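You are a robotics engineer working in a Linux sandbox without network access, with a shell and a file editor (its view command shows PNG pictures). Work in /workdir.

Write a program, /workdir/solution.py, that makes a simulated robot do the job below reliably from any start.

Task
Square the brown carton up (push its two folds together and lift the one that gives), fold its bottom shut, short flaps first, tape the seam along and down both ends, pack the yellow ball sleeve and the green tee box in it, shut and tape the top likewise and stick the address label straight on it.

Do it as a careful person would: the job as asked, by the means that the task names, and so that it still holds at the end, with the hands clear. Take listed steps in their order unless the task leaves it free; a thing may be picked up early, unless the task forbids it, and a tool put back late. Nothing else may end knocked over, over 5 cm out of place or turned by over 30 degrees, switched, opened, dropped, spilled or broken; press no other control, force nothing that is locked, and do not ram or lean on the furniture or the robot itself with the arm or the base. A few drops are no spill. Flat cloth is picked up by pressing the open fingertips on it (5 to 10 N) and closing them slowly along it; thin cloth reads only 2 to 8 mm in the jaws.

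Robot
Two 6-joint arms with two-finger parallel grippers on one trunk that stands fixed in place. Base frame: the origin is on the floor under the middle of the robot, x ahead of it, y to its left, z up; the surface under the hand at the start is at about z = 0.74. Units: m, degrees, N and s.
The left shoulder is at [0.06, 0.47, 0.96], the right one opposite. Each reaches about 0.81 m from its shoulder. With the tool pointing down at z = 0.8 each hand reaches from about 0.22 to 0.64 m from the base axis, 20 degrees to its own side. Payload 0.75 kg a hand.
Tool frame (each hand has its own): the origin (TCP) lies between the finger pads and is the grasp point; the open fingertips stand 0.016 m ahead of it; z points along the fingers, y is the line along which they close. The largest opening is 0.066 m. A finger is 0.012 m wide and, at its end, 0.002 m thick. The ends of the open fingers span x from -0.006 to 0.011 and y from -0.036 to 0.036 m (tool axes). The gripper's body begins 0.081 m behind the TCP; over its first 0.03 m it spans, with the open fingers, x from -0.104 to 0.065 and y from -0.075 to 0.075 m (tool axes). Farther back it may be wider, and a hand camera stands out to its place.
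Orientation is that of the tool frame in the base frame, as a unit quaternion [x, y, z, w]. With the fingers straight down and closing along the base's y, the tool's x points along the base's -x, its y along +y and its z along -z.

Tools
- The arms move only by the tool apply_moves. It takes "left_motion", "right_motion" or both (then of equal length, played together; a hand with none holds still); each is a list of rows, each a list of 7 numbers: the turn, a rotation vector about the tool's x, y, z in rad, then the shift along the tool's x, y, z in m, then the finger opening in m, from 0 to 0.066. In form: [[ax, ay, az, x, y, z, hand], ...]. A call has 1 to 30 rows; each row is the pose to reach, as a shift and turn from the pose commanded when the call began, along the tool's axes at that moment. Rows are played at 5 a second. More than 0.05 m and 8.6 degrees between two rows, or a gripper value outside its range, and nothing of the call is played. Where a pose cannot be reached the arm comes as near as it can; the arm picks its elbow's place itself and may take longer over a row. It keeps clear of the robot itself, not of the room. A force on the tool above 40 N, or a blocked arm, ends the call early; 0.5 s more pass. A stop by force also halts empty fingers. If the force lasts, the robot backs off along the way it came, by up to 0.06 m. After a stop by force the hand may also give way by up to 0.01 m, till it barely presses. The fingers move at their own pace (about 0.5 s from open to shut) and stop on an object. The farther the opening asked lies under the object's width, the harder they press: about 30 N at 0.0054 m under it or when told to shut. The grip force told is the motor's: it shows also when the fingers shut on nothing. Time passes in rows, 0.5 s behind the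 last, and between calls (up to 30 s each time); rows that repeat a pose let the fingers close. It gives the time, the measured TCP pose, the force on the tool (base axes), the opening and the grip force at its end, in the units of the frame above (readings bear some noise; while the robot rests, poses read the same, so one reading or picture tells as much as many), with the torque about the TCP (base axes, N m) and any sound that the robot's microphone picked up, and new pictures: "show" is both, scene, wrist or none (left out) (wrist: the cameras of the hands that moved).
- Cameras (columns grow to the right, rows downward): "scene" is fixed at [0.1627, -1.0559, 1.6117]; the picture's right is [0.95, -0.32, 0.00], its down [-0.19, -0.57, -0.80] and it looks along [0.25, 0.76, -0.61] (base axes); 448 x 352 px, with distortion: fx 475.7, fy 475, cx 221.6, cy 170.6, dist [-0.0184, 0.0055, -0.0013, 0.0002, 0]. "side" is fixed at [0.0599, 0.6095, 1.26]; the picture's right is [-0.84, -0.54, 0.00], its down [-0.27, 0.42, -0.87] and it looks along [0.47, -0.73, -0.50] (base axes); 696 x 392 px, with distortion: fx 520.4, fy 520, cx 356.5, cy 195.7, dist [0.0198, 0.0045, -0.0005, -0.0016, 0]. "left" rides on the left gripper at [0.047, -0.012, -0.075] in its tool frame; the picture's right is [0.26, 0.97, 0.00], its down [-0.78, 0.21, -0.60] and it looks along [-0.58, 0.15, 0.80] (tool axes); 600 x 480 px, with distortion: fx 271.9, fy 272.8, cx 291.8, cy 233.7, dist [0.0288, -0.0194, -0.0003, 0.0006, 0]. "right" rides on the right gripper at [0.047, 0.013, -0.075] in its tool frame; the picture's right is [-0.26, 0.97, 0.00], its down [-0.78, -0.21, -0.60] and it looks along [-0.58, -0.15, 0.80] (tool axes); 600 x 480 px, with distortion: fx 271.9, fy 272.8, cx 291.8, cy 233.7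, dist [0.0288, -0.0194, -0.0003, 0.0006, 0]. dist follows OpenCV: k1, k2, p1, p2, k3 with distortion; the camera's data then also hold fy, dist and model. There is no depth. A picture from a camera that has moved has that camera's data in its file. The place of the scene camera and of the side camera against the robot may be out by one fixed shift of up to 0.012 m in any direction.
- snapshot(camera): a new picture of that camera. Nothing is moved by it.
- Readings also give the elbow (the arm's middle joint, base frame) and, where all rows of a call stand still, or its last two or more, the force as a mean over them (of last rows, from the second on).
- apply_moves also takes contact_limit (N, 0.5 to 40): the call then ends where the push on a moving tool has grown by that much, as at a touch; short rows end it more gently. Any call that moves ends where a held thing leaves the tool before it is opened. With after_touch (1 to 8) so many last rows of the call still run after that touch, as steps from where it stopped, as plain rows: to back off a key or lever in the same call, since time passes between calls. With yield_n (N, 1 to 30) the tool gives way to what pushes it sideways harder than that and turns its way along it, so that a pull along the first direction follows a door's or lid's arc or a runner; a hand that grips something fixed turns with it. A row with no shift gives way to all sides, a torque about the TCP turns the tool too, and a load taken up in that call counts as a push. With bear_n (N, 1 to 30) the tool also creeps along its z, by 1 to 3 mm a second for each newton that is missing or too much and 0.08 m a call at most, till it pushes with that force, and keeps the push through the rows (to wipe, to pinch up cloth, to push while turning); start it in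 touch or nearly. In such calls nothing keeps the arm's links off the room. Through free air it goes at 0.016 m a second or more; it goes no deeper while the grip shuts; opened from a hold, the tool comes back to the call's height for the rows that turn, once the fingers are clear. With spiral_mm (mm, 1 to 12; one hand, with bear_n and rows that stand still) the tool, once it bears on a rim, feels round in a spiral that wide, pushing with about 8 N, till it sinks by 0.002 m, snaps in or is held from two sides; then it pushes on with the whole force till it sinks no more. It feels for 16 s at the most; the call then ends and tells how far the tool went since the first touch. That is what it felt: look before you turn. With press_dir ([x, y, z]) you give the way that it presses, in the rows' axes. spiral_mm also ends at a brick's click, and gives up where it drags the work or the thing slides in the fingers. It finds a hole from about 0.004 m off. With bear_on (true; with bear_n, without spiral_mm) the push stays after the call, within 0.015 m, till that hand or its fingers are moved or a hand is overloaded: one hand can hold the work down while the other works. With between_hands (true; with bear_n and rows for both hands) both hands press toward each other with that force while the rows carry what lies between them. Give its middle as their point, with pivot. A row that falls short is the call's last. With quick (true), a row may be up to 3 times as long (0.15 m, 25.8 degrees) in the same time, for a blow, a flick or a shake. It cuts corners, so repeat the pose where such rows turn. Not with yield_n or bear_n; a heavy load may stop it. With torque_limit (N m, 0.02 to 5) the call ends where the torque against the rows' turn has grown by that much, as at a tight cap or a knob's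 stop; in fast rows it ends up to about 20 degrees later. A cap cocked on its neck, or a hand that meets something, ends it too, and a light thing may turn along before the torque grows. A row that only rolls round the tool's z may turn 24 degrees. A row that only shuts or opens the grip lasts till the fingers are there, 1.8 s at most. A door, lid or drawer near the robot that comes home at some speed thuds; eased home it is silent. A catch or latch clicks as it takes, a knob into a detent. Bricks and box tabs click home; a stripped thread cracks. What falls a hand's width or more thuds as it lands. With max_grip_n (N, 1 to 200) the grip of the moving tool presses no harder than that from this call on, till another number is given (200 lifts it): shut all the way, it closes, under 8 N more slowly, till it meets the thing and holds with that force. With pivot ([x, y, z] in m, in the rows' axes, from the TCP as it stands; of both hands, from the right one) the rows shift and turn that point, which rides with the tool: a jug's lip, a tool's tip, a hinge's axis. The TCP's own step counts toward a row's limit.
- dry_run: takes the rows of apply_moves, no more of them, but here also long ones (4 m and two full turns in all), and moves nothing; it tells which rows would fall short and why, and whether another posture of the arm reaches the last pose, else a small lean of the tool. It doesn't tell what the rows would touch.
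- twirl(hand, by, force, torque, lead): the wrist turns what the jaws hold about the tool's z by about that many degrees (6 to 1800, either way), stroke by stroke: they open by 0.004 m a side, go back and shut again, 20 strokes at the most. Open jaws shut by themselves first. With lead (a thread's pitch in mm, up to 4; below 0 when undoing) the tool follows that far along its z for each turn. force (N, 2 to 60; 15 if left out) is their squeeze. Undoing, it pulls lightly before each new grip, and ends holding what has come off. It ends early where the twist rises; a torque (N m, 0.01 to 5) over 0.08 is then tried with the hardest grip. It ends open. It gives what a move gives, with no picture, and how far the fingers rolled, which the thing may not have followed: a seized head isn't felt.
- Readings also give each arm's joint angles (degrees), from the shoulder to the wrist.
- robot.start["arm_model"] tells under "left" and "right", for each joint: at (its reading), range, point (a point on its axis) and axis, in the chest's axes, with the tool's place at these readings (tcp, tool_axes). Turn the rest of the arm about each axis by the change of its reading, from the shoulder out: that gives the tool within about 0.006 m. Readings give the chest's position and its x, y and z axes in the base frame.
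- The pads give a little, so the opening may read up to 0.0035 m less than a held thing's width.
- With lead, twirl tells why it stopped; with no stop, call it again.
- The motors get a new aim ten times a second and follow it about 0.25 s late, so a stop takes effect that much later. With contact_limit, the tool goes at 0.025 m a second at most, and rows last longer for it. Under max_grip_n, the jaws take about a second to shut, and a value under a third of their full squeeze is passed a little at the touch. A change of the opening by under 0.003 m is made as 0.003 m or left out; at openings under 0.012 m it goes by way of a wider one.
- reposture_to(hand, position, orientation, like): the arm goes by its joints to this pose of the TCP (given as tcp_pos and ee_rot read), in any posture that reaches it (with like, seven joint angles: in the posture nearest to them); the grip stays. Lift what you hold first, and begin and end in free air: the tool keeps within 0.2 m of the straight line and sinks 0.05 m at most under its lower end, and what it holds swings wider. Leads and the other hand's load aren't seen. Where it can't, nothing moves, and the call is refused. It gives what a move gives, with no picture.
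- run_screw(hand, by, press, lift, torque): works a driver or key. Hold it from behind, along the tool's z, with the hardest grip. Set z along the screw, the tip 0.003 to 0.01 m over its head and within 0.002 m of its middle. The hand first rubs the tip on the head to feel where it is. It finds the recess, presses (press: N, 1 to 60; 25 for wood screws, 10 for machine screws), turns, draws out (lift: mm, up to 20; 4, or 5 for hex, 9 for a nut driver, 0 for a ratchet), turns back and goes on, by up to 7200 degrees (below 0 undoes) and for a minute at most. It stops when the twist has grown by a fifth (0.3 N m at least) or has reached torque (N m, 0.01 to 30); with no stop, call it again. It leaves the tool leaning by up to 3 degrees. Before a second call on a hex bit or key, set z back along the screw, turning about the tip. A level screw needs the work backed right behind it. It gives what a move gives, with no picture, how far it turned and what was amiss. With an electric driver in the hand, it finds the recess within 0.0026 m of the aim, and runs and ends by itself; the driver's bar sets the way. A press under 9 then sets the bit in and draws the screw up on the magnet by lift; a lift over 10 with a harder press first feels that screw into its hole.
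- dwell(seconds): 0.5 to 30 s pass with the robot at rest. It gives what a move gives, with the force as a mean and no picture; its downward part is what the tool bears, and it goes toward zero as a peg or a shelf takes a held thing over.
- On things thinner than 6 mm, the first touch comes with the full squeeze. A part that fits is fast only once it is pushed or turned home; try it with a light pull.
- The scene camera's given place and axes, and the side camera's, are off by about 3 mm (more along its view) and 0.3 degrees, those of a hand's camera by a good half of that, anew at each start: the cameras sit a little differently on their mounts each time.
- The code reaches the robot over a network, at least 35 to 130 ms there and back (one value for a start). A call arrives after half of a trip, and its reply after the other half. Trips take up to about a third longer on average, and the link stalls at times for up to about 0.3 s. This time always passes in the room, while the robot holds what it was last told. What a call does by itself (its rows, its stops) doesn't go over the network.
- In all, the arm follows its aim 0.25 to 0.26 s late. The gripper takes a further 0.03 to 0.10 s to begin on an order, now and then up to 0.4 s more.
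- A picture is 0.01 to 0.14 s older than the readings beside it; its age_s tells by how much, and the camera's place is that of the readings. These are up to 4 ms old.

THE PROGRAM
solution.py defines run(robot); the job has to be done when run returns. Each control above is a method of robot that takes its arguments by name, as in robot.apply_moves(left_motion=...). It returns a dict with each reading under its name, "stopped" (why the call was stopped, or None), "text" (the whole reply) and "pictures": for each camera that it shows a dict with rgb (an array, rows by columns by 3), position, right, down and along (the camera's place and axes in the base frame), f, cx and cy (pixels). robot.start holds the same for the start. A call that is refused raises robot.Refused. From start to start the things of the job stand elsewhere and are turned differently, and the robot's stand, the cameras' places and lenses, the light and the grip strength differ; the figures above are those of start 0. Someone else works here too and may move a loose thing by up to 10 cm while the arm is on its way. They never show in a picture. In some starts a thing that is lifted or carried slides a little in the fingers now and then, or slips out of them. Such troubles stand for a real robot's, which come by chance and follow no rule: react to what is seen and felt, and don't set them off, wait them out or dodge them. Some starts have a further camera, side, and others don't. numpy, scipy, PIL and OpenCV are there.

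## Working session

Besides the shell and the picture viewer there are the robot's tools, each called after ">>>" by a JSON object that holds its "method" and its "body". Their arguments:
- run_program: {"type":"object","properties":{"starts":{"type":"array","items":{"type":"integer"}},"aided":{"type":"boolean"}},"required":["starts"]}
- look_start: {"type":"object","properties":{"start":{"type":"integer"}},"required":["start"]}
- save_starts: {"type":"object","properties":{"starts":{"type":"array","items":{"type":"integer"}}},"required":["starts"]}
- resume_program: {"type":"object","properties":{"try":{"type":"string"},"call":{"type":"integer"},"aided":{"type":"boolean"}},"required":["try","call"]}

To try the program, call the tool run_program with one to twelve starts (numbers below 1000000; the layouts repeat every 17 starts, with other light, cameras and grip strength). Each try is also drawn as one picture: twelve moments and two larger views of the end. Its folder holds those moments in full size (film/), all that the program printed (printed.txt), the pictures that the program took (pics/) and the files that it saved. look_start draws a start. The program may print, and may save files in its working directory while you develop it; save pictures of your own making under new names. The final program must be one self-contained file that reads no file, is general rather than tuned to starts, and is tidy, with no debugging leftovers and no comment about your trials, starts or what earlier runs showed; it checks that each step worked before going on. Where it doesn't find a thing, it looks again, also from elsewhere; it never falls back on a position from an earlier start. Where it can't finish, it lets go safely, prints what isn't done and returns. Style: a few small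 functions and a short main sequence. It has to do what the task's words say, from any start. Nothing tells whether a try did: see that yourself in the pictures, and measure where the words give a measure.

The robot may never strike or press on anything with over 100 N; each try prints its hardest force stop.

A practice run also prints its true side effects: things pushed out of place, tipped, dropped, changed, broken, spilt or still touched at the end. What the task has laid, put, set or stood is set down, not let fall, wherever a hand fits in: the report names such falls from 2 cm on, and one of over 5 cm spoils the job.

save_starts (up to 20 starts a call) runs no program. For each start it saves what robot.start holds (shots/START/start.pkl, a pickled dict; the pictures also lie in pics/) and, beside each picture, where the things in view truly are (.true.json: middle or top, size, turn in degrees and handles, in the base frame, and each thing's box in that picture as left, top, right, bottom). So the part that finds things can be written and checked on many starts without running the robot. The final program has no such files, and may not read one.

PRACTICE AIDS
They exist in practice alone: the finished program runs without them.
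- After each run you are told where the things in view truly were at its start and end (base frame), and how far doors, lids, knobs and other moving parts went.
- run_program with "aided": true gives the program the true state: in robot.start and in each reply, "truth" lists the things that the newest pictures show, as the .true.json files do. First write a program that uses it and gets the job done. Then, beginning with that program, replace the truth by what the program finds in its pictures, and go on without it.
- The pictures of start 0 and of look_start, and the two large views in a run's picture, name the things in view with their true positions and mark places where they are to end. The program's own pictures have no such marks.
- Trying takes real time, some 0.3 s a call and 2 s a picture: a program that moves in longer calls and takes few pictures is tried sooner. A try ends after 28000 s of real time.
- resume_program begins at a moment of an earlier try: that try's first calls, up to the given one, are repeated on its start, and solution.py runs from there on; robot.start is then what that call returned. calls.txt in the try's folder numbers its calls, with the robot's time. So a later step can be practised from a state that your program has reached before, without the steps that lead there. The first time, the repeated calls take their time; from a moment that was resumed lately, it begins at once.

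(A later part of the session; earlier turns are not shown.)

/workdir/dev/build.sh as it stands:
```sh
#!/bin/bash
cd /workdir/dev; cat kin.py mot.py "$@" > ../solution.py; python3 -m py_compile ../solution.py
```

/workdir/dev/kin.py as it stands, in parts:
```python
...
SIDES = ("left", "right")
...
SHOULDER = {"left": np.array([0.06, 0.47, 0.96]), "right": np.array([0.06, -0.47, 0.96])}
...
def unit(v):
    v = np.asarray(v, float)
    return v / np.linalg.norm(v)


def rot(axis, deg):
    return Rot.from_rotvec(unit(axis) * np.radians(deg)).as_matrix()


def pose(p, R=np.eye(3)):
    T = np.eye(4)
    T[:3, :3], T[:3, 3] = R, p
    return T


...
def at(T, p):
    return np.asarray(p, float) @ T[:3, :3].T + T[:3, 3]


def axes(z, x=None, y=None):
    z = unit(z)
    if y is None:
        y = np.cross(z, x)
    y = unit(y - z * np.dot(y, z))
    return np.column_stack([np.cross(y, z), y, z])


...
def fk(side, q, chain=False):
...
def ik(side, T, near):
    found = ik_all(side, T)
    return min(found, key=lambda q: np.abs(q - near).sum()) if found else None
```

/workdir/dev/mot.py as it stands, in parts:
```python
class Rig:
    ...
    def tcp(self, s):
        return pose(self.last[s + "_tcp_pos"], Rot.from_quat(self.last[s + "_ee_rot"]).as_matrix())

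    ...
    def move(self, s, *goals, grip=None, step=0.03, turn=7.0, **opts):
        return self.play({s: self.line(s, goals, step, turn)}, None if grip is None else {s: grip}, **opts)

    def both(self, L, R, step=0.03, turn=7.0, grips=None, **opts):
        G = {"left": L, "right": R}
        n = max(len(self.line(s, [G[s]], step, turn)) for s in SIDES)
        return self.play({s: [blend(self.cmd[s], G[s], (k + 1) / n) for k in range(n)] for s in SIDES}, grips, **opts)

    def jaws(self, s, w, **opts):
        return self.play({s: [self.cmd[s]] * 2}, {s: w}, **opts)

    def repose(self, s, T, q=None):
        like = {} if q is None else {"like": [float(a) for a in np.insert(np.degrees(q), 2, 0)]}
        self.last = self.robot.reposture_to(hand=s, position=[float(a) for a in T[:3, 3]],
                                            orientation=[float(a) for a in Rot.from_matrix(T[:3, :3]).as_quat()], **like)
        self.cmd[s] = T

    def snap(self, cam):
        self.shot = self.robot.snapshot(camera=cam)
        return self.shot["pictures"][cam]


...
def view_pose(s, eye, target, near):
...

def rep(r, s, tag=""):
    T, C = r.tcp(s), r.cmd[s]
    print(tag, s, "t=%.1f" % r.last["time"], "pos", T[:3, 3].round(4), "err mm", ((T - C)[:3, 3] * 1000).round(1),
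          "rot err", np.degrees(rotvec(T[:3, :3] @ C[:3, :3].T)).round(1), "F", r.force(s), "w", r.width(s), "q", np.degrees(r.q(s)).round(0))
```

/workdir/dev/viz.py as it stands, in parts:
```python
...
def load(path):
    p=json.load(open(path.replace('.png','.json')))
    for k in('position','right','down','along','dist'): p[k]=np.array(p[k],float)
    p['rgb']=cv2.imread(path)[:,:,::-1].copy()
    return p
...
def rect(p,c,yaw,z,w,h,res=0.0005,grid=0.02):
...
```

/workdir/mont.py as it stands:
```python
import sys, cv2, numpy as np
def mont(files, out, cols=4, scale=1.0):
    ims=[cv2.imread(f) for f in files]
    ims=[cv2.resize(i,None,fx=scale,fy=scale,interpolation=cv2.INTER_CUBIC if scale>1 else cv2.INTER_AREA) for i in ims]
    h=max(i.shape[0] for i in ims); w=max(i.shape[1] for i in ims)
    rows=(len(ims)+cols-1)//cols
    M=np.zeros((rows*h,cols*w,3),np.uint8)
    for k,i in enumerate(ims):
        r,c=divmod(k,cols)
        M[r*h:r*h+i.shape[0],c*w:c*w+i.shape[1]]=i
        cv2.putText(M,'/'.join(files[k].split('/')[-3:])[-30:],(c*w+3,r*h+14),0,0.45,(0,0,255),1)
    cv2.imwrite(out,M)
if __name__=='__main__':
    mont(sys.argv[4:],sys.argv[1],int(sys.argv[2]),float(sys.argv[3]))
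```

```bash
cd /workdir; ls runs/005_start5; grep -v "^{" runs/005_start5/printed.txt | cut -c1-260 | grep -v -e "^left" -e "^chest" -e elbow | head -70; grep "^{" runs/005_start5/printed.txt | tail -1 | cut -c1-900
```

```text
calls.txt
film
film.png
pics
printed.txt
solution.py
track.pkl
time: 246.6
right_tcp_pos: [0.2984, -0.4009, 0.9961]
right_ee_rot: [0.001, 1.0, -0.003, -0.009]
right_wrist_force: [0.3, 0.4, 1.0]
right_ft_torque: [-0.02, -0.01, -0.02]
right_width: 0.0661
right_grip_force: 0.1
right_joint angles: [16.2, -18.8, 0.0, 121.7, 0.0, 78.1, 16.2]
 right t=248.5 pos [ 0.329  -0.4493  0.8299] err mm [-1.   0.7 -0.1] rot err [-0.1  0.1  0.2] F [0.1 0.2 1. ] w 0.0 q [  4.   3. 136.  -0.  41.   4.]
time: 248.5
right_tcp_pos: [0.329, -0.4493, 0.8299]
right_ee_rot: [-0.002, 1.0, -0.001, -0.001]
right_wrist_force: [0.1, 0.2, 1.0]
right_ft_torque: [0.01, 0.09, 0.01]
right_width: 0.0
right_grip_force: 20.1
right_joint angles: [4.5, 2.8, 0.0, 136.4, -0.1, 41.0, 4.4]
right joints allow a turn about the tool's z of: [170.0, -180.0]
time: 252.5
right_tcp_pos: [0.3289, -0.4498, 0.7555]
right_ee_rot: [-0.002, 1.0, -0.001, -0.003]
right_wrist_force: [0.1, 0.5, 0.9]
right_ft_torque: [0.0, -0.1, 0.05]
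right_width: 0.0
right_grip_force: 20.7
right_joint angles: [4.4, 17.5, 0.0, 138.2, -0.2, 24.7, 4.2]
right joints allow a turn about the tool's z of: [170.0, -180.0]
stopped in row 9 (right hand): the force on the tool changed by as much as was asked; the commanded pose now lies on the row's line, as far along as the tool got
touch right t=252.5 pos [ 0.3289 -0.4498  0.7555] err mm [ -1.1   0.2 -74.5] rot err [-0.1  0.3  0.2] F [0.1 0.5 0.9] w 0.0 q [  4.  18. 138.  -0.  25.   4.]
still right t=253.8 pos [ 0.3281 -0.4497  0.7553] err mm [ -1.9   0.3 -74.7] rot err [-0.1  0.5  0.2] F [ 2.8  0.  -0.1] w 0.0 q [  4.  17. 138.  -0.  25.   4.]
up .04 right t=255.0 pos [ 0.3234 -0.4498  0.7917] err mm [ -6.6   0.2 -38.3] rot err [-0.1  1.3  0.3] F [ 0.9 -0.3 -3.2] w 0.0 q [  4.  10. 138.   0.  34.   4.]
down .03 right t=256.2 pos [ 0.3289 -0.45    0.7674] err mm [ -1.1   0.  -62.6] rot err [-0.1  0.2  0.2] F [0.2 0.6 3. ] w 0.0 q [  4.  15. 138.  -0.  27.   4.]
down .006 right t=257.4 pos [ 0.3291 -0.45    0.7617] err mm [ -0.9   0.  -68.3] rot err [-0.1  0.2  0.2] F [0.5 0.3 2. ] w 0.0 q [  4.  16. 138.  -0.  26.   4.]
None
down .006 right t=258.7 pos [ 0.329  -0.4499  0.7554] err mm [ -1.    0.1 -74.6] rot err [-0.1  0.1  0.2] F [-1.3 -0.6  5.7] w 0.0 q [  4.  18. 138.  -0.  24.   4.]
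None
down .006 right t=259.9 pos [ 0.3293 -0.4505  0.7548] err mm [ -0.7  -0.5 -75.2] rot err [-0.1  0.   0.2] F [-8.3 -1.  32.9] w 0.0 q [  4.  18. 138.  -0.  24.   4.]
None
down .006 right t=260.9 pos [ 0.3294 -0.4492  0.7554] err mm [ -0.6   0.8 -74.6] rot err [ 0.1 -0.1  0.3] F [-1.1  1.   2.2] w 0.0 q [  4.  17. 138.   0.  24.   4.]
stopped in row 2 (right hand): the force on the tool passed its limit at 48 N (the readings are from after the stop); the commanded pose is now the measured one
down .006 right t=262.1 pos [ 0.33   -0.4495  0.7548] err mm [  0.    0.5 -75.2] rot err [ 0.1 -0.3  0.3] F [-9.5 -0.1 31.3] w 0.0 q [  4.  18. 138.   0.  24.   4.]
None
side .008 right t=263.3 pos [ 0.3302 -0.449   0.7549] err mm [  0.2   1.  -75.1] rot err [ 0.  -0.5 -0.5] F [-9.9 -5.5 31.8] w 0.0 q [  4.  18. 138.   0.  24.   5.]
side .008 right t=264.6 pos [ 0.3301 -0.4483  0.7549] err mm [  0.1   1.7 -75.1] rot err [-0.2 -0.5 -1.8] F [-10.8 -12.9  31.8] w 0.0 q [  5.  18. 138.  -0.  24.   7.]
side .008 right t=265.8 pos [ 0.3298 -0.4485  0.7553] err mm [ -0.2   1.5 -74.7] rot err [-0.3 -0.3 -2.9] F [-0.1  1.   6.8] w 0.0003 q [  5.  17. 138.  -1.  24.   8.]
side .008 right t=267.0 pos [ 0.3302 -0.4475  0.7553] err mm [  0.2   2.5 -74.7] rot err [-0.5 -0.2 -4.1] F [-3.3 -7.4  4.7] w 0.001 q [  5.  17. 138.  -1.  24.  10.]
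up .1 right t=268.0 pos [ 0.3271 -0.4404  0.85  ] err mm [-2.9  9.6 20. ] rot err [-0.5  0.5 -2.9] F [ 0.1  0.3 -2.2] w 0.0 q [  7.  -0. 135.  -1.  46.  10.]
{'stopped': None, 'text': 'right hand would fall short: row 2 (row 2: joint 2 at its end (1 is at the shoulder); short by 0.171 m and 0.0 degrees; no clear posture reaches the last pose from here)', 'right hand would fall short': 'row 2 (row 2: joint 2 at its end (1 is at the shoulder); short by 0.171 m and 0.0 degrees; no clear posture reaches the last pose from here)', 'truth': [{'name': 'brown carton', 'centre': [0.482, -0.173, 0.742], 'size': [0.21, 0.101, 0.004], 'yaw': -90.0, 'tilt': 0, 'foot_top_z': [0.74, 0.743]}, {'name': 'yellow ball sleeve', 'centre': [0.285, 0.143, 0.763], 'size': [0.135, 0.046, 0.046], 'yaw': -111.0, 'tilt': 0, 'foot_top_z': [0.74, 0.786]}, {'name': 'brown carton inside', 'top': [0.437, -0.173, 0.818], 'size': [0.198, 0.138], 'yaw': -90.0}, {'name': 'green tee box', 'centre': [0.378, 0.068, 0.755], 'size': [0.095, 0.05, 0.03], 'yaw': 93.0, 'tilt': 0, 'foot_t
```

```bash
cd /workdir/dev; cat > t1.py <<'E'
from kin import *
import pickle
np.set_printoptions(precision=2,suppress=True,linewidth=200)
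log=pickle.load(open('../runs/005_start5/track.pkl','rb'))
from PIL import Image
try:
    import matplotlib; print('mpl')
except Exception as e: print(e)
for side in SIDES:
    prev=None;rows=[]
    for s,qs,q,T,C,F,M in log:
        if s!=side: continue
        qc=qs[-1]
        if prev is not None:
            dq=qc-(qs[-2] if len(qs)>1 else prev)
            Tt,el,wr=fk(s,q,True)
            rows.append(np.r_[np.degrees(q-qc),np.degrees(dq),np.hypot(*(wr-SHOULDER[s])[:2]),(T-C)[:3,3]*1000,F])
        prev=qc
    rows=np.array(rows);print(side);print(rows[:22]);print(rows.std(0),rows.mean(0))
E
python3 t1.py
```

```text
No module named 'matplotlib'
left
[[ -0.18   0.48   1.01  -0.42  -0.35  -0.16   0.21  -0.46  -0.69  -0.05   0.83   0.82   0.42  -2.11   3.16  -8.84  -2.4    1.4   -1.5 ]
 [ -0.08   0.47   1.25  -0.13  -0.54  -0.25   1.31   0.01  -2.03  -0.79   3.19   4.09   0.42  -1.96   2.52  -9.05  -2.1    1.    -1.6 ]
 [ -0.46   0.36   1.2    0.52  -0.28  -0.57   2.96   0.62  -1.61  -3.01   2.69  10.2    0.31  -1.01   2.95  -8.76  -1.7    1.2   -2.3 ]
 [ -0.14   0.26  -0.27   0.4    0.72  -0.16   3.88   0.2    1.77  -2.58  -4.2    3.59   0.31  -0.63   0.8   -0.63   0.4   -0.7    2.6 ]
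 [ -0.3    0.04   1.2    0.24   0.22  -0.12   0.41   3.21  -3.23  -0.21  -0.21  -1.     0.34  -1.88   5.42  -7.82  -2.1    4.    -2.2 ]
 [ -0.06   0.12  -0.22   0.66  -0.33   0.02  -0.68   1.5    1.5   -4.85   0.93  -3.27   0.48   0.2   -1.61  -2.42   0.3    0.3    0.8 ]
 [ -0.21   0.5   -0.08   0.44  -0.32  -0.28   0.35  -0.17   1.35  -0.58   1.18   2.79   0.47   1.15   0.05  -4.47   2.3   -1.1    0.7 ]
 [ -0.14   1.73  -0.17  -0.01   0.1   -0.28   0.83  -1.53   6.19   1.85  -2.72   1.21   0.46   1.56  -0.96  -9.26   3.6   -4.3   -0.8 ]
 [  0.13  -0.03   1.29  -0.76  -0.55   0.15  -0.53   2.02  -0.8    5.4    1.69  -4.2    0.43  -1.54   1.89  -7.53  -5.     2.1   -1.5 ]
 [ -0.26  -0.02   1.3   -0.51  -0.09   0.14   0.59   3.09  -0.61  -0.04  -2.05  -1.5    0.45  -0.9    4.35  -6.95  -3.3    4.1   -0.5 ]
 [ -0.05   1.45  -0.05  -0.6    0.23  -0.04   1.88  -1.36   2.45   0.28  -2.13   0.38   0.45   2.4    0.65 -11.02   4.3   -2.5    1.1 ]
 [ -0.07   1.     0.07   0.33  -0.22  -0.22  -1.44  -0.69   1.77  -4.31   1.     2.85   0.32   1.46  -1.41  -4.52   4.1   -0.7    0.6 ]
 [ -0.15   0.1    0.02  -0.29   0.09  -0.12   2.88   0.9    2.76   0.62  -0.6    3.     0.32   0.58   1.36  -0.09   0.7   -0.9    2.1 ]
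 [ -0.12  -0.15   0.1   -0.29   0.12   0.03   1.07   2.25   0.91   0.5   -3.13   1.15   0.33  -0.14   1.63   0.68   0.9    0.     2.6 ]
 [ -0.12   0.05   1.75   0.56  -0.41  -0.59   1.65   4.97  -8.27  -3.18   1.52   7.57   0.51  -2.41   2.64 -10.19  -5.3    5.9   -2.7 ]
 [ -0.28  -0.03   1.7    0.35  -0.61  -0.29   0.36   1.18  -1.75  -0.09   0.6    0.3    0.52  -0.83   3.33  -9.98  -5.5    6.4   -2.9 ]
 [ -0.24   0.49   0.92  -0.11  -0.1    0.18  -0.04   0.78  -1.72   0.96   1.78  -2.97   0.52   0.52   3.27  -9.84  -6.3    5.9   -2.8 ]
 [ -0.05   0.13   1.61  -0.39  -0.71   0.01   1.13   3.69  -4.19   2.53   3.62  -4.74   0.53  -0.34   3.89 -11.26  -3.5    5.2   -0.5 ]
 [ -0.05   2.19  -0.18  -0.65   0.03   0.58   0.62  -2.71   3.92   1.04  -0.27  -2.24   0.52   1.48   0.61 -21.07   4.3   -6.4   -1.1 ]
 [ -0.22   0.18   1.22  -0.52  -0.39  -0.23   0.17   2.7   -3.2    2.08   1.82   1.12   0.52   1.45   4.05 -10.2   -4.6    4.7    0.  ]
 [  0.08   0.3    0.91   0.48  -0.3   -0.06  -1.67   3.86  -4.49  -1.82   5.06   2.05   0.53  -3.3    1.41  -7.42  -4.2    5.4    0.8 ]
 [ -0.14   0.31   1.     0.07  -0.31   0.03   0.92   1.49  -2.49   0.3    1.32  -0.1    0.53  -1.56   2.87  -6.7   -4.6    4.9    0.8 ]]
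[0.16 0.62 0.65 0.38 0.34 0.31 2.04 2.12 3.26 2.66 2.35 3.77 0.1  1.58 1.78 4.4  3.93 3.56 1.59] [-0.04  0.6   0.59  0.02 -0.06 -0.04 -0.02  0.89 -0.98 -0.44  0.42  0.05  0.43 -0.84  1.14 -7.94 -1.51  1.44 -0.72]
right
[[ -0.2    0.06   1.01   0.38  -0.53  -0.48   0.55   1.97  -2.36  -0.28   2.23   2.43   0.43  -3.72  -0.91  -4.08  -2.7   -0.8    0.5 ]
 [ -0.02   0.12   0.87   0.37  -0.28  -0.1   -0.19   1.84  -2.26  -0.2    0.25  -0.38   0.44  -3.71   0.39  -3.89  -3.5   -0.2    0.  ]
 [  0.12   1.02   0.86  -0.15  -0.31   0.31  -2.55   0.17  -2.53   3.69   2.36  -8.93   0.31   0.3    0.18  -9.8    0.7   -0.1   -2.3 ]
 [  0.16   0.64   0.62  -0.41   0.07   0.11  -0.14   0.38   0.14   2.67   0.42  -1.1    0.31  -1.11   0.01  -6.55  -2.5    0.6   -2.4 ]
 [ -0.07   1.09  -0.05   0.18   0.27  -0.39   0.33  -1.34   1.56  -2.5   -1.8    0.79   0.31   1.35  -0.2   -5.52   4.     0.     2.3 ]
 [ -0.18   0.37   0.84   0.52  -0.13  -0.38   3.91   4.21  -1.32 -12.03  -0.93  17.01   0.34  -2.87  -2.93  -8.76  -3.1   -2.3    0.3 ]
 [ -0.21   0.38   0.43   0.52  -0.21  -0.43   0.74   0.09   0.31  -0.7    0.29   1.26   0.34  -1.3   -1.35  -6.15   0.3   -2.3    1.4 ]
 [ -0.23   1.65  -0.29   0.94  -0.13  -0.59   2.72  -2.68   4.32  -6.32   1.82   5.86   0.33   0.93   0.85 -11.17   3.4    2.5   -1.5 ]
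 [  0.19   0.32   0.68  -0.09  -0.35  -0.17  -1.42   0.76  -0.46   2.53   4.51   3.03   0.43  -0.8   -0.03  -3.71  -2.8   -3.3   -0.4 ]
 [  0.1    0.02   0.92   0.05  -0.05  -0.09  -2.01   3.2   -1.04   2.46  -3.     0.42   0.44  -2.33  -2.04  -2.35  -2.5   -3.    -0.5 ]
 [ -0.17   0.06   1.15   0.23  -0.57   0.31   0.57   0.45  -2.13  -0.08   1.71  -0.5    0.44  -1.32  -2.32  -4.77  -2.    -3.7   -0.4 ]
 [  0.03   0.11   1.39  -0.43   0.34   0.29  -0.16   2.21  -4.     2.39  -3.27  -4.98   0.54  -0.9   -4.25  -8.07  -3.    -7.5   -1.3 ]
 [ -0.05  -0.2    2.11   0.25  -0.72   0.59   1.08   3.41  -9.12  -1.67   4.66  -4.11   0.54  -0.91  -1.59  -9.65  -3.5   -7.4   -1.8 ]
 [  0.15   2.14  -0.02  -0.05   0.48  -0.24  -0.6   -6.84  11.94   1.    -7.1    3.43   0.53  -1.34   1.64 -21.32   3.7    8.6    2.5 ]
 [  0.2    1.18   0.22  -0.52  -0.6   -0.17  -5.46   0.22   1.55   1.95   1.84  -0.06   0.39   1.37  -0.56  -8.17   3.2    1.1    0.2 ]
 [  0.25   0.02   1.16  -0.19  -0.54   0.1   -0.95   1.86  -1.54  -0.33  -0.06  -0.96   0.4   -3.92  -0.26  -4.96  -3.7   -1.2   -0.7 ]
 [  0.21   0.21   0.94  -0.13  -0.19  -0.26  -0.56   0.31  -1.68  -1.36   0.55   2.35   0.4   -3.8   -0.38  -4.93  -4.4   -0.9   -0.2 ]
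 [ -0.06   0.34   0.73  -0.49   0.64  -0.31   2.51   2.6   -2.75   2.59  -4.66   0.49   0.47  -2.89  -3.6  -10.42  -2.4   -3.2    0.7 ]
 [ -0.14   1.59   0.08  -0.58   0.31   0.43   0.78  -1.05   2.55   3.49  -4.17  -2.84   0.47   0.23  -1.3  -18.25   3.5    3.4   -0.5 ]
 [ -0.17   1.98   0.    -0.38   0.44   0.12   0.73  -1.7    1.78   0.09  -2.33  -2.19   0.46   0.33  -0.73 -21.76   4.8    5.7   -1.6 ]
 [  0.33   0.88   0.18  -0.23  -0.37   0.36  -3.6   -1.87   1.95  -0.4    0.48  -9.58   0.26  -0.25   0.38  -5.68   3.6    1.3   -1.  ]
 [  0.07   0.89   0.15  -0.06  -0.17  -0.17  -3.74  -3.01   0.74  -0.77   3.89  -1.47   0.25   0.07   0.28  -5.04   3.1    0.5   -0.4 ]]
[0.17 0.62 0.51 0.32 0.36 0.29 2.18 2.34 3.47 2.68 2.92 4.51 0.09 1.6  1.5  4.72 3.31 2.87 1.32] [ 0.02  0.59  0.61 -0.06 -0.19 -0.03 -0.29  0.59 -0.69  0.1   0.46 -0.12  0.42 -0.94 -0.86 -7.06 -0.73 -0.81 -0.23]
```

```bash
cd /workdir/dev; python3 - <<'E'
from viz import *
ims=[]
for s in range(17):
    ps=[load(f'../shots/{s}/pics/000_{c}.png') for c in('scene','side','left','right')]
    st=np.array([rect(p,[.5,-.2],90-180,.74,1.4,.8,res=.003,grid=0) for p in ps]).astype(int)
    k=st.sum(-1).argmax(0)
    v=st.sum(-1)
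    im=st[0].copy()
    for j in (1,2,3):
        m=(im.sum(-1)<200)&(v[j]>200); im[m]=st[j][m]
    im=im.astype(np.uint8).copy()
    for x in np.arange(.2,.9,.1): im[int((.9-x)/.003),::3]=(255,0,0)
    for y in np.arange(-.8,.5,.1): im[::3,int((.5-y)/.003)]=(255,0,0) if abs(y)>.01 else (0,0,255)
    im[int((.9-.4)/.003),::2]=(0,0,255)
    cv2.putText(im,str(s),(5,20),0,.7,(0,255,255),2);ims.append(im)
ims+= [ims[0]*0]*3
cv2.imwrite('../v/a.png',np.vstack([np.hstack(ims[i:i+4]) for i in range(0,20,4)]))
E
```

```text
(no output)
```

View /workdir/v/a.png

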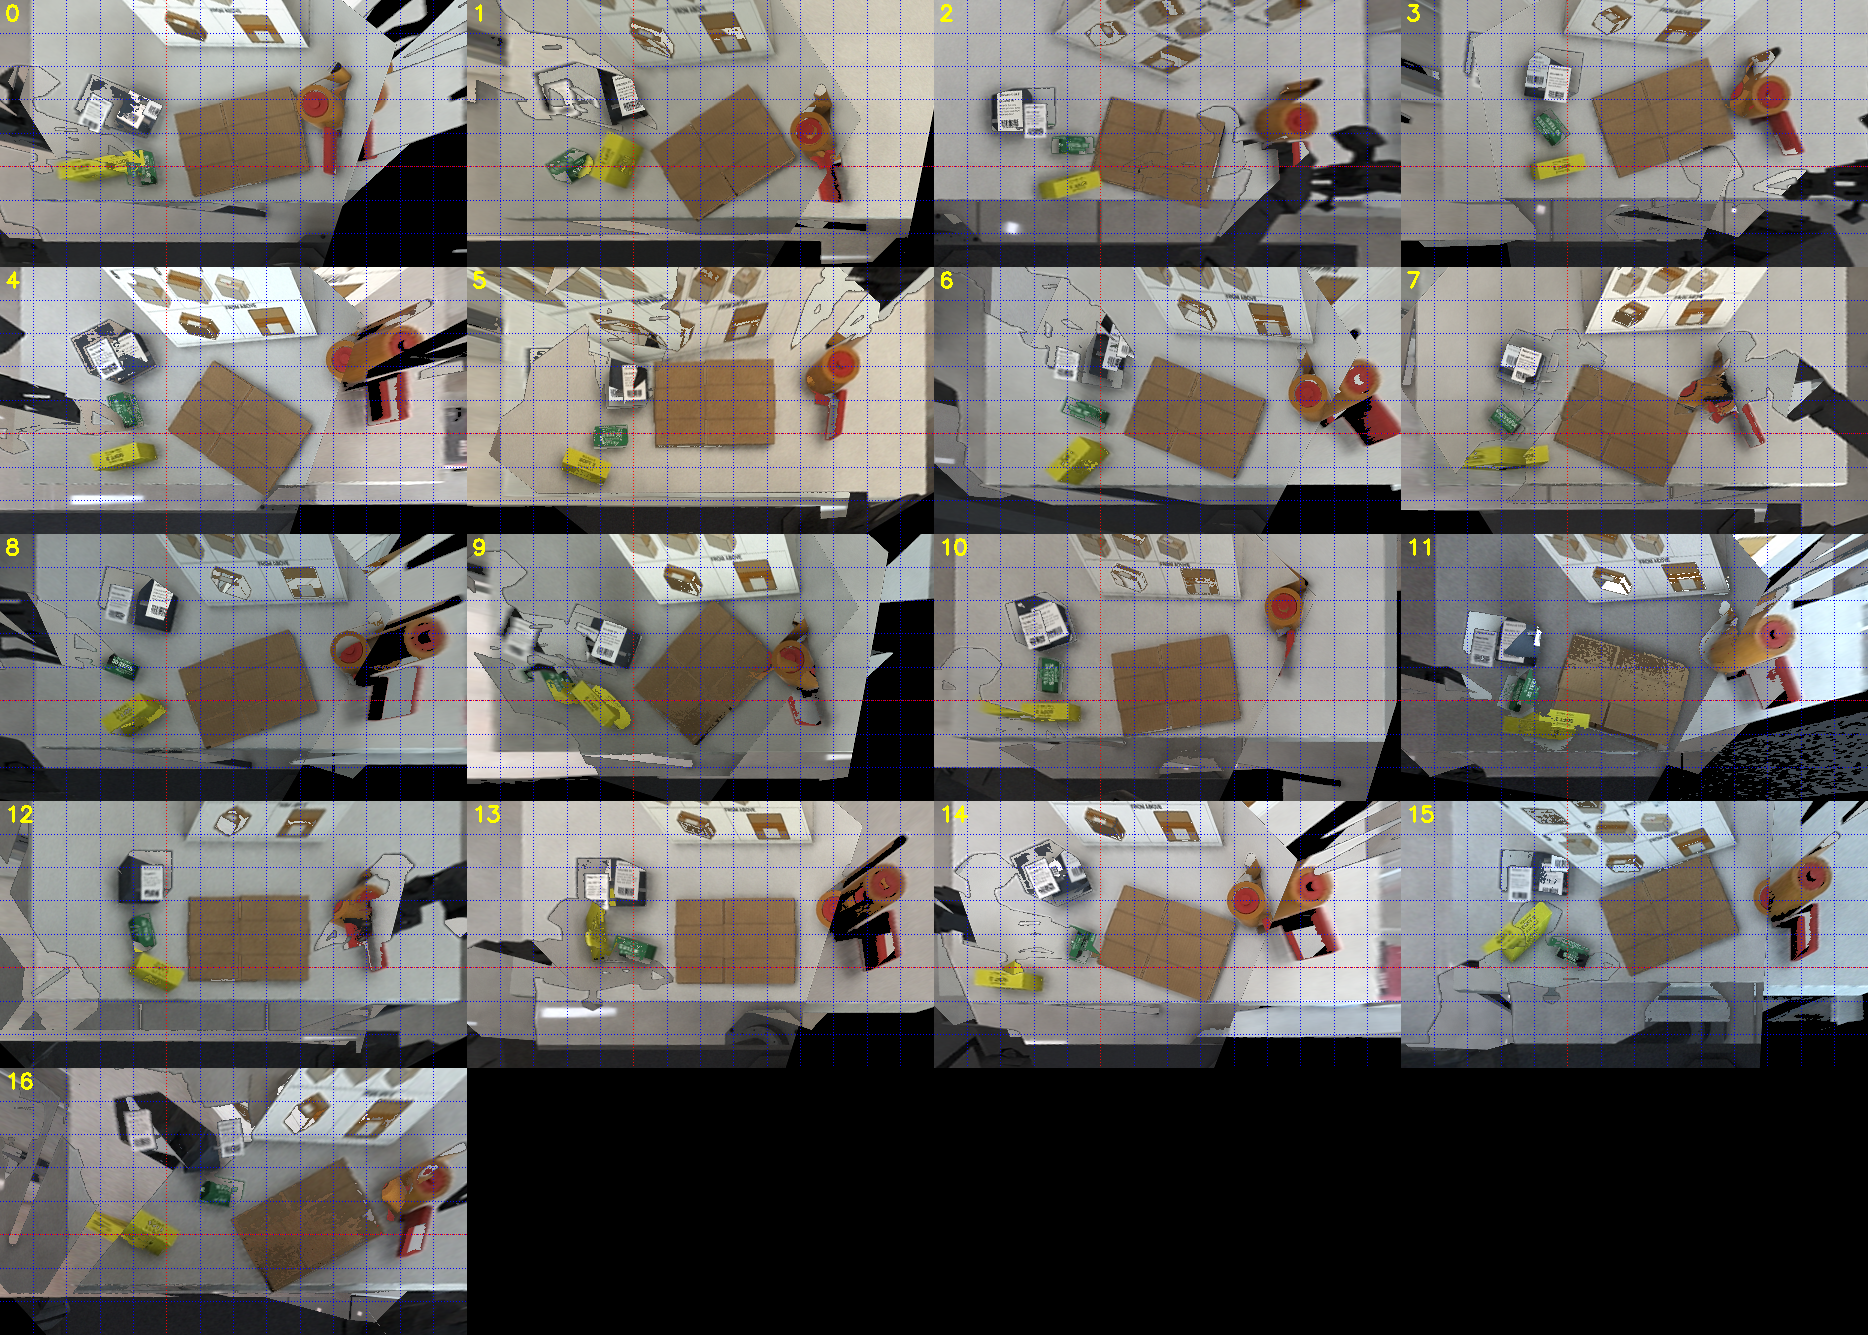

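```bash
cd /workdir/dev; python3 - <<'E'
s=open('mot.py').read()
s=s.replace('''def rep(r, s, tag=""):''','''LOG = open("log.txt", "w")
np.set_printoptions(suppress=True, linewidth=200)


def print(*a):
    import builtins
    builtins.print(*a, file=LOG, flush=True)


def truth(r, name):
    for src in (r.last, getattr(r, "shot", {}), r.robot.start):
        for t in src.get("truth", []):
            if t["name"] == name:
                return t


def tcarton(r):
    g = lambda n: truth(r, "brown carton " + n)
    H = -unit(g("back wall")["axis"])
    L = unit(g("front bottom flap")["axis"]) if g("front bottom flap") else -unit(g("front top flap")["axis"])
    R = axes(H, x=L)
    return pose(np.array(truth(r, "brown carton")["centre"]) + 0.0765 * R[:, 1], R)


def tstate(r, tag=""):
    d = {t["name"]: t for t in r.last.get("truth", [])}
    a = lambda n: "%4s" % (int(d["brown carton " + n]["now"]) if "brown carton " + n in d else "-")
    c = d.get("brown carton", {})
    print(tag, "t=%.0f" % r.last["time"], "walls", a("right wall"), a("back wall"),
          "| bot LRFB", *[a(w + " bottom flap") for w in ("left", "right", "front", "back")],
          "| top", *[a(w + " top flap") for w in ("left", "right", "front", "back")], c.get("centre"), c.get("yaw"), c.get("tilt"))


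def rep(r, s, tag=""):''')
open('mot.py','w').write(s)
E
cat > e3.py <<'E'

def goto(r, s, T):
    q = ik(s, T, r.q(s) * [1, 1, 1, 0, 0, 0] + [0, 0, 0, 0, 1, 0])
    r.repose(s, T, q)


def run(robot):
    r = Rig(robot)
    B = tcarton(r)
    L, H = B[:3, 0], B[:3, 2]
    hinge = at(B, [-0.105, -0.075, 0]); fold = at(B, [0.105, -0.075, 0])
    print(hinge, fold)
    def tool(tip, z, x):
        R = axes(z, x=x)
        return pose(tip - 0.016 * R[:, 2], R)
    def tilt(d, a):
        return d * np.sin(np.radians(a)) - Z * np.cos(np.radians(a))
    TL = tool(fold + 0.012 * L + [0, 0, -0.002], tilt(-L, 40), L)
    def TR(th, off=0.0):
        t = np.radians(th)
        return tool(hinge + 0.147 * (-L * np.cos(t) + Z * np.sin(t)) - off * L - 0.004 * (Z * np.cos(t) + L * np.sin(t)), tilt(L, 50), -L)
    up = lambda T, h: pose(T[:3, 3] + h * Z, T[:3, :3])
    goto(r, "left", up(TL, 0.12)); goto(r, "right", up(TR(0, 0.02), 0.12))
    r.both(up(TL, 0.02), up(TR(0, 0.02), 0.02))
    r.both(TL, up(TR(0, 0.02), 0.002), step=0.01, show="scene"); rep(r, "left"); rep(r, "right")
    r.move("right", up(TR(0, -0.018), 0.002), step=0.005, show="both"); rep(r, "left"); rep(r, "right"); tstate(r)
    for th in (10, 20, 40, 60, 90):
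        r.move("right", TR(th, -0.012), step=0.01); rep(r, "right"); tstate(r, th)
    r.snap("scene"); r.snap("side")
    r.move("right", TR(90, 0.03), TR(60, 0.05), step=0.01); tstate(r, "released")
    r.last = robot.dwell(seconds=5); tstate(r, "5 s")
    r.last = robot.dwell(seconds=20); tstate(r, "25 s")
    r.snap("scene"); r.snap("side")
E
./build.sh e3.py
```

```text
(no output)
```

>>> {"method": "run_program", "body": {"starts": [8], "aided": true}}

```text
start 8: the program ran to its end; ended at 48 s after 17 calls; force stops 2, the hardest at 43 N; side effects: none; picture: runs/006_start8/film.png
truly, at the start (base frame, m): brown carton middle [0.4, -0.174, 0.742], turned -71.0 degrees; yellow ball sleeve middle [0.339, 0.072, 0.763], turned 125.0 degrees; brown carton inside top [0.358, -0.188, 0.818], turned -71.0 degrees; green tee box middle [0.491, 0.137, 0.755], turned -112.0 degrees; address label middle [0.624, 0.046, 0.815], turned -103.0 degrees; brown carton left bottom flap middle [0.31, -0.173, 0.748], turned to 0.0 degrees (shut 90.0, open 0.0); brown carton front bottom flap middle [0.316, -0.203, 0.742], turned to 0.0 degrees (shut 90.0, open 0.0); brown carton back bottom flap middle [0.365, -0.344, 0.751], turned to 0.0 degrees (shut 90.0, open 0.0); brown carton left wall middle [0.39, -0.145, 0.748], turned to 2.0 degrees (shut 90.0, open 0.0); brown carton back wall middle [0.449, -0.315, 0.751], turned to 178.0 degrees (shut 90.0, open 0.0); brown carton right bottom flap middle [0.379, -0.371, 0.744], turned to -0.0 degrees (shut 90.0, open 0.0); label feeder middle [0.659, 0.038, 0.777], turned -103.0 degrees; brown carton left top flap middle [0.47, -0.117, 0.748], turned to 0.0 degrees (shut 90.0, open 0.0);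 brown carton right wall middle [0.459, -0.344, 0.744], turned to 2.0 degrees (shut 90.0, open 0.0); brown carton front top flap middle [0.484, -0.144, 0.742], turned to 0.0 degrees (shut 90.0, open 0.0); brown carton back top flap middle [0.533, -0.286, 0.751], turned to 0.0 degrees (shut 90.0, open 0.0)
truly, at the end (base frame, m): brown carton middle [0.4, -0.174, 0.742], turned -71.0 degrees; yellow ball sleeve middle [0.339, 0.073, 0.763], turned 125.0 degrees; brown carton inside top [0.358, -0.188, 0.818], turned -71.0 degrees; green tee box middle [0.491, 0.137, 0.755], turned -112.0 degrees; address label middle [0.624, 0.046, 0.815], turned -103.0 degrees; brown carton left wall middle [0.39, -0.145, 0.748], turned to 2.0 degrees (shut 90.0, open 0.0); brown carton left bottom flap middle [0.31, -0.173, 0.748], turned to 0.0 degrees (shut 90.0, open 0.0); brown carton left top flap middle [0.47, -0.117, 0.748], turned to 0.0 degrees (shut 90.0, open 0.0); brown carton right wall middle [0.459, -0.344, 0.744], turned to 2.0 degrees (shut 90.0, open 0.0); brown carton front bottom flap middle [0.316, -0.203, 0.742], turned to 0.0 degrees (shut 90.0, open 0.0); brown carton front top flap middle [0.484, -0.144, 0.742], turned to 0.0 degrees (shut 90.0, open 0.0); brown carton back wall middle [0.449, -0.315, 0.751], turned to 178.0 degrees (shut 90.0, open 0.0); brown carton right bottom flap middle [0.379, -0.371, 0.744], turned to -0.0 degrees (shut 90.0, open 0.0); red tape gun middle [0.471, -0.548, 0.769], turned -8.0 degrees; brown carton back top flap middle [0.533, -0.286, 0.751], turned to 0.0 degrees (shut 90.0, open 0.0); brown carton back bottom flap middle [0.365, -0.344, 0.751], turned to 0.0 degrees (shut 90.0, open 0.0)
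truly, parts that move: brown carton left bottom flap turns from 90 (shut) to 0 (open) degrees: 0 at the start, 0 to 0 on the way, 0 at the end; brown carton front bottom flap turns from 90 (shut) to 0 (open) degrees: 0 at the start, 0 to 0 on the way, 0 at the end; brown carton back bottom flap turns from 90 (shut) to 0 (open) degrees: 0 at the start, 0 to 0 on the way, 0 at the end; brown carton left wall turns from 90 (shut) to 0 (open) degrees: 2 at the start, 2 to 2 on the way, 2 at the end; brown carton back wall turns from 90 (shut) to 0 (open) degrees: 178 at the start, 178 to 178 on the way, 178 at the end; brown carton right bottom flap turns from 90 (shut) to 0 (open) degrees: -0 at the start, -0 to -0 on the way, -0 at the end; brown carton left top flap turns from 90 (shut) to 0 (open) degrees: 0 at the start, 0 to 0 on the way, 0 at the end; brown carton right wall turns from 90 (shut) to 0 (open) degrees: 2 at the start, 2 to 2 on the way, 2 at the end
```

```bash
cd /workdir; cat > last.sh <<'E'
#!/bin/bash
# usage: last.sh [pattern] [cols] [scale]  -> prints log of the newest run, montage of pics in v/a.png
cd /workdir; d=$(ls -d runs/* | sort | tail -1); echo $d
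cut -c1-220 $d/log.txt 2>/dev/null | tail -${N:-70}; tail -8 $d/printed.txt | cut -c1-200
f=$(ls $d/pics/*.png | grep -v /000_ | grep -E "${1:-.}"); [ -n "$f" ] && python3 mont.py v/a.png ${2:-3} ${3:-0.8} $f
E
chmod +x last.sh; ./last.sh
```

```text
runs/006_start8
[ 0.43478067 -0.27307222  0.7435    ] [ 0.36521933 -0.07492778  0.7435    ]
STOP stopped in row 3 (right hand): the force on the tool passed its limit at 40 N (the readings are from after the stop); the commanded pose is now the measured one
 left t=7.4 pos [ 0.3555 -0.0504  0.7583] err mm [0. 0. 0.] rot err [0. 0. 0.] F [-0.1  0.1  0.6] w 0.0658 q [ 58.  47.  87.  48.  11. -59.]
 right t=7.4 pos [ 0.5039 -0.4407  0.7865] err mm [0. 0. 0.] rot err [0. 0. 0.] F [1.5 0.2 5.6] w 0.066 q [ -13.   50.   78.   41.   84. -136.]
STOP stopped in row 11 (right hand): the force on the tool passed its limit at 43 N (the readings are from after the stop); the commanded pose is now the measured one
 left t=10.4 pos [ 0.3553 -0.0508  0.7588] err mm [-0.2 -0.4  0.5] rot err [-0.2  0.2  0.1] F [ 1.7 -0.9  0.3] w 0.066 q [ 58.  47.  87.  49.  11. -60.]
 right t=10.4 pos [ 0.5064 -0.4392  0.7841] err mm [0. 0. 0.] rot err [0. 0. 0.] F [-2.1  0.6  5. ] w 0.066 q [ -13.   48.   83.   43.   78. -142.]
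 t=10 walls    2  178 | bot LRFB    0    0    0    - | top    0    0    0    0 [0.4, -0.174, 0.742] -71.0 0
 right t=11.8 pos [ 0.4939 -0.4209  0.7861] err mm [ 10.9 -10.3  10.7] rot err [-0.4 -3.1 -0.4] F [ 7.1 -2.4 11. ] w 0.066 q [ -11.   48.   84.   42.   80. -142.]
10 t=12 walls    2  178 | bot LRFB    0    0    0    0 | top    0    0    -    0 [0.4, -0.174, 0.742] -71.0 0
 right t=12.9 pos [ 0.48   -0.4075  0.7925] err mm [-1.1 -2.6 -7.8] rot err [-0.2  0.2 -0. ] F [ 4.6 -1.2 -3. ] w 0.066 q [ -10.   46.   86.   42.   81. -139.]
20 t=13 walls    2  178 | bot LRFB    0    0    0    0 | top    0    0    -    0 [0.4, -0.174, 0.742] -71.0 0
 right t=14.6 pos [ 0.4723 -0.3856  0.8374] err mm [-0.7 -3.6 -7.8] rot err [-0.5  0.1  0.3] F [ 4.8  0.1 -3.1] w 0.066 q [  -7.   39.   90.   43.   82. -135.]
40 t=15 walls    2  178 | bot LRFB    0    0    0    0 | top    0    0    0    0 [0.4, -0.174, 0.742] -71.0 0
 right t=16.4 pos [ 0.4597 -0.349   0.8721] err mm [-0.7 -3.1 -7. ] rot err [-0.4  0.4  0.6] F [ 4.8 -0.9 -1.8] w 0.066 q [  -3.   33.   94.   45.   82. -131.]
60 t=16 walls    2  178 | bot LRFB    0    0    0    0 | top    0    0    0    0 [0.4, -0.174, 0.742] -71.0 0
 right t=18.5 pos [ 0.4343 -0.2799  0.8947] err mm [-1.9 -2.8 -6.1] rot err [-0.8  0.3  0.6] F [ 4.8  0.2 -1.5] w 0.066 q [   6.   27.  100.   49.   76. -126.]
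90 t=18 walls    2  178 | bot LRFB    0    0    0    0 | top    0    0    0    0 [0.4, -0.174, 0.742] -71.0 0
released t=22 walls    2  178 | bot LRFB    0    0    0    - | top    0    0    0    0 [0.4, -0.174, 0.742] -71.0 0
5 s t=28 walls    2  178 | bot LRFB    0    0    0    - | top    0    0    0    0 [0.4, -0.174, 0.742] -71.0 0
25 s t=48 walls    2  178 | bot LRFB    0    0    0    - | top    0    0    0    0 [0.4, -0.174, 0.742] -71.0 0
```

View /workdir/v/a.png

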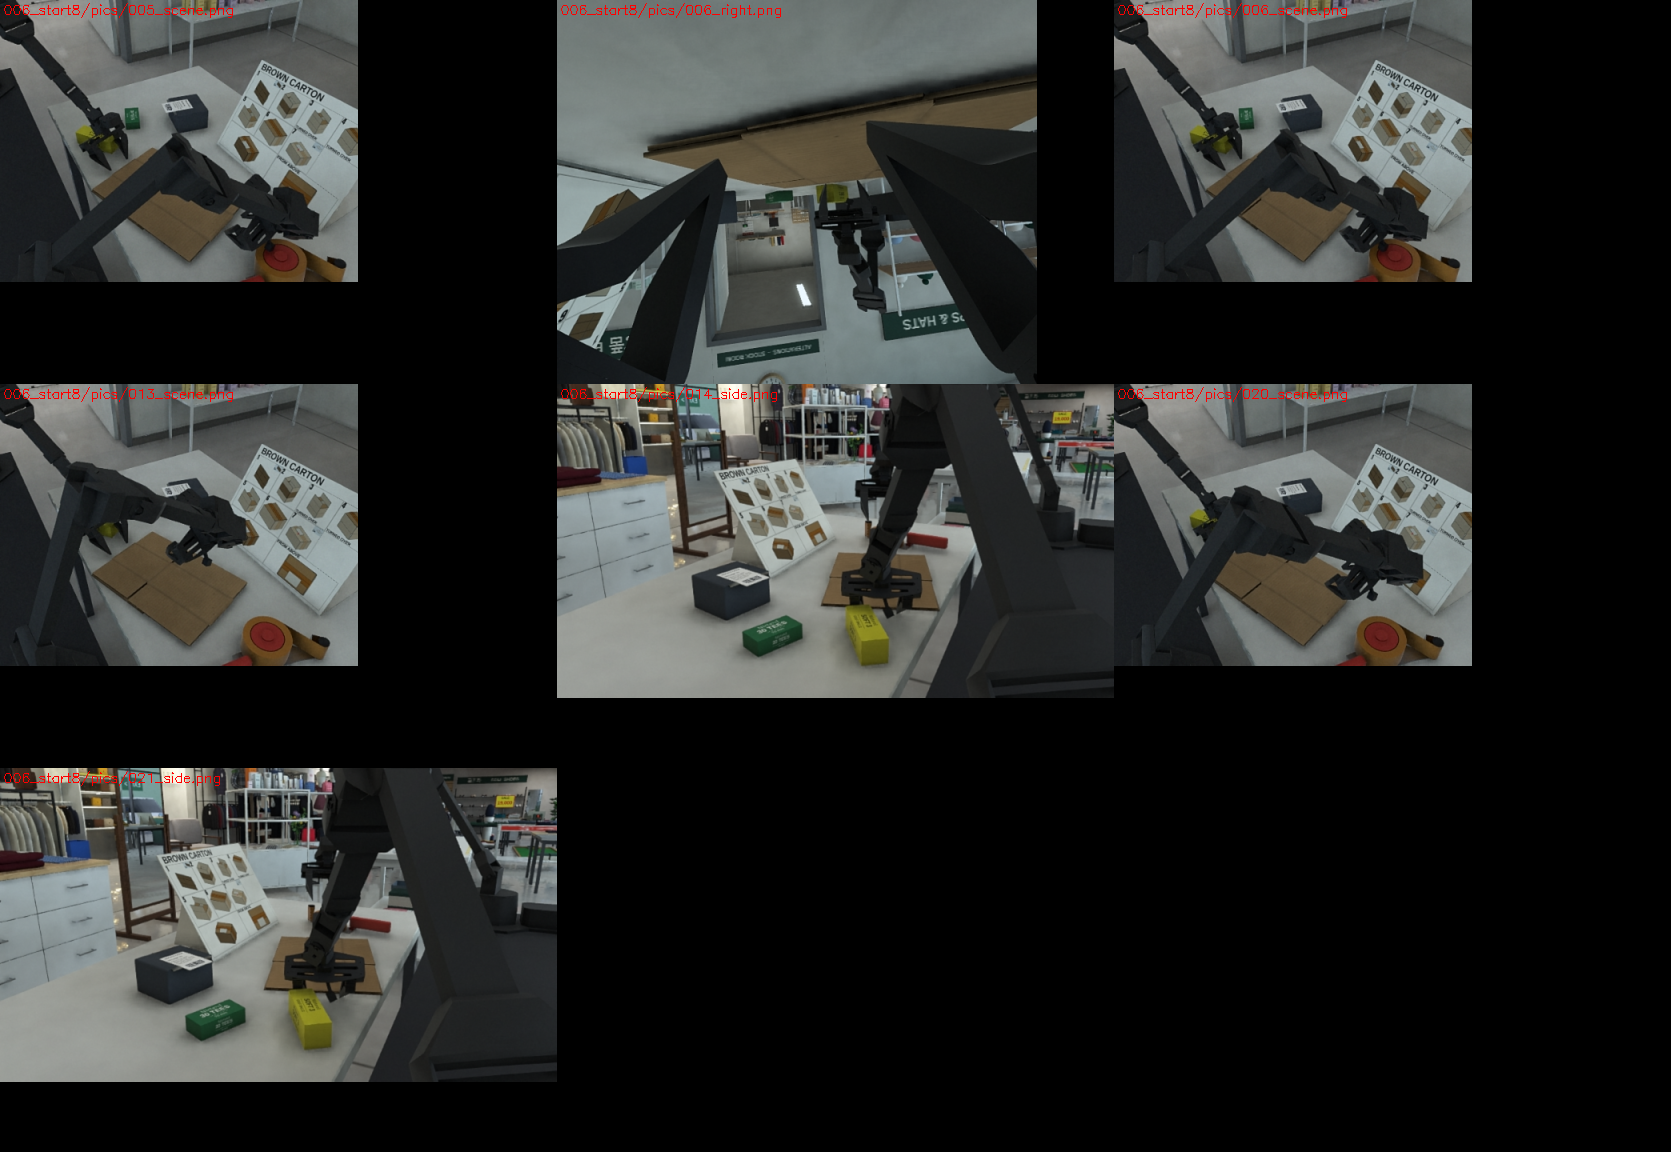

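```bash
cd /workdir/dev; cat > e4.py <<'E'

def run(robot):
    import pickle
    r = Rig(robot)
    out = []
    r.repose("left", pose([0.3, 0.3, 1.0], axes(-Z, y=Y)))
    v = view_pose("right", [0.35, -0.22, 1.0], [0.35, 0.1, 1.0], r.q("right"))
    P = pose([0.35, -0.12, 1.02], axes([0, 1, -0.75], x=Z))
    r.repose("right", P)
    for yaw, g in ((0, 0.066), (0, 0.0), (90, 0.0), (90, 0.066), (-90, 0.066)):
        r.repose("left", pose([0.35, 0.04, 0.93], rot(Z, yaw) @ axes(-Z, y=Y)))
        r.jaws("left", g)
        r.snap("right")
        out.append(r.tcp("left"))
    pickle.dump(out, open("h.pkl", "wb"))
E
python3 - <<'E'
s=open('e4.py').read()
s=s.replace('axes([0, 1, -0.75], x=Z)','axes([0, 1, -0.6], x=-Z)').replace('[0.35, -0.12, 1.02]','[0.35, -0.16, 0.99]')
open('e4.py','w').write(s)
E
./build.sh e4.py
```

```text
(no output)
```

>>> {"method": "run_program", "body": {"starts": [12], "aided": true}}

```text
start 12: the program ran to its end; ended at 20 s after 17 calls; force stops 0; side effects: none; picture: runs/007_start12/film.png
truly, at the start (base frame, m): yellow ball sleeve middle [0.369, 0.038, 0.763], turned -115.0 degrees; brown carton inside top [0.435, -0.175, 0.818], turned -90.0 degrees; green tee box middle [0.491, 0.074, 0.755], turned -166.0 degrees; address label middle [0.601, 0.08, 0.815], turned -90.0 degrees; brown carton left bottom flap middle [0.395, -0.145, 0.748], turned to 0.0 degrees (shut 90.0, open 0.0); brown carton front bottom flap middle [0.391, -0.175, 0.742], turned to 0.0 degrees (shut 90.0, open 0.0); brown carton back bottom flap middle [0.391, -0.325, 0.751], turned to 0.0 degrees (shut 90.0, open 0.0); brown carton left wall middle [0.48, -0.145, 0.748], turned to 2.0 degrees (shut 90.0, open 0.0);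 brown carton right bottom flap middle [0.395, -0.355, 0.744], turned to -0.0 degrees (shut 90.0, open 0.0); brown carton back wall middle [0.48, -0.325, 0.751], turned to 178.0 degrees (shut 90.0, open 0.0); brown carton right wall middle [0.48, -0.355, 0.744], turned to 2.0 degrees (shut 90.0, open 0.0); brown carton left top flap middle [0.565, -0.145, 0.748], turned to 0.0 degrees (shut 90.0, open 0.0); brown carton front top flap middle [0.569, -0.175, 0.742], turned to 0.0 degrees (shut 90.0, open 0.0); brown carton back top flap middle [0.569, -0.325, 0.751], turned to 0.0 degrees (shut 90.0, open 0.0)
truly, at the end (base frame, m): yellow ball sleeve middle [0.369, 0.038, 0.763], turned -115.0 degrees; brown carton inside top [0.435, -0.175, 0.818], turned -90.0 degrees; green tee box middle [0.491, 0.074, 0.755], turned -166.0 degrees; address label middle [0.601, 0.08, 0.815], turned -90.0 degrees; brown carton left bottom flap middle [0.395, -0.145, 0.748], turned to 0.0 degrees (shut 90.0, open 0.0); brown carton front bottom flap middle [0.391, -0.175, 0.742], turned to 0.0 degrees (shut 90.0, open 0.0); brown carton left wall middle [0.48, -0.145, 0.748], turned to 2.0 degrees (shut 90.0, open 0.0); brown carton back bottom flap middle [0.391, -0.325, 0.751], turned to 0.0 degrees (shut 90.0, open 0.0); brown carton right bottom flap middle [0.395, -0.355, 0.744], turned to -0.0 degrees (shut 90.0, open 0.0); brown carton back wall middle [0.48, -0.325, 0.751], turned to 178.0 degrees (shut 90.0, open 0.0); brown carton left top flap middle [0.565, -0.145, 0.748], turned to 0.0 degrees (shut 90.0, open 0.0); label feeder middle [0.636, 0.08, 0.777], turned -90.0 degrees; brown carton right wall middle [0.48, -0.355, 0.744], turned to 2.0 degrees (shut 90.0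, open 0.0); brown carton back top flap middle [0.569, -0.325, 0.751], turned to 0.0 degrees (shut 90.0, open 0.0); brown carton right top flap middle [0.565, -0.355, 0.744], turned to -0.0 degrees (shut 90.0, open 0.0)
truly, parts that move: brown carton left bottom flap turns from 90 (shut) to 0 (open) degrees: 0 at the start, 0 to 0 on the way, 0 at the end; brown carton front bottom flap turns from 90 (shut) to 0 (open) degrees: 0 at the start, 0 to 0 on the way, 0 at the end; brown carton back bottom flap turns from 90 (shut) to 0 (open) degrees: 0 at the start, 0 to 0 on the way, 0 at the end; brown carton left wall turns from 90 (shut) to 0 (open) degrees: 2 at the start, 2 to 2 on the way, 2 at the end; brown carton right bottom flap turns from 90 (shut) to 0 (open) degrees: -0 at the start, -0 to -0 on the way, -0 at the end; brown carton back wall turns from 90 (shut) to 0 (open) degrees: 178 at the start, 178 to 178 on the way, 178 at the end; brown carton right wall turns from 90 (shut) to 0 (open) degrees: 2 at the start, 2 to 2 on the way, 2 at the end; brown carton left top flap turns from 90 (shut) to 0 (open) degrees: 0 at the start, 0 to 0 on the way, 0 at the end
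solution.py:18: RuntimeWarning: invalid value encountered in divide
  return v / np.linalg.norm(v)
```

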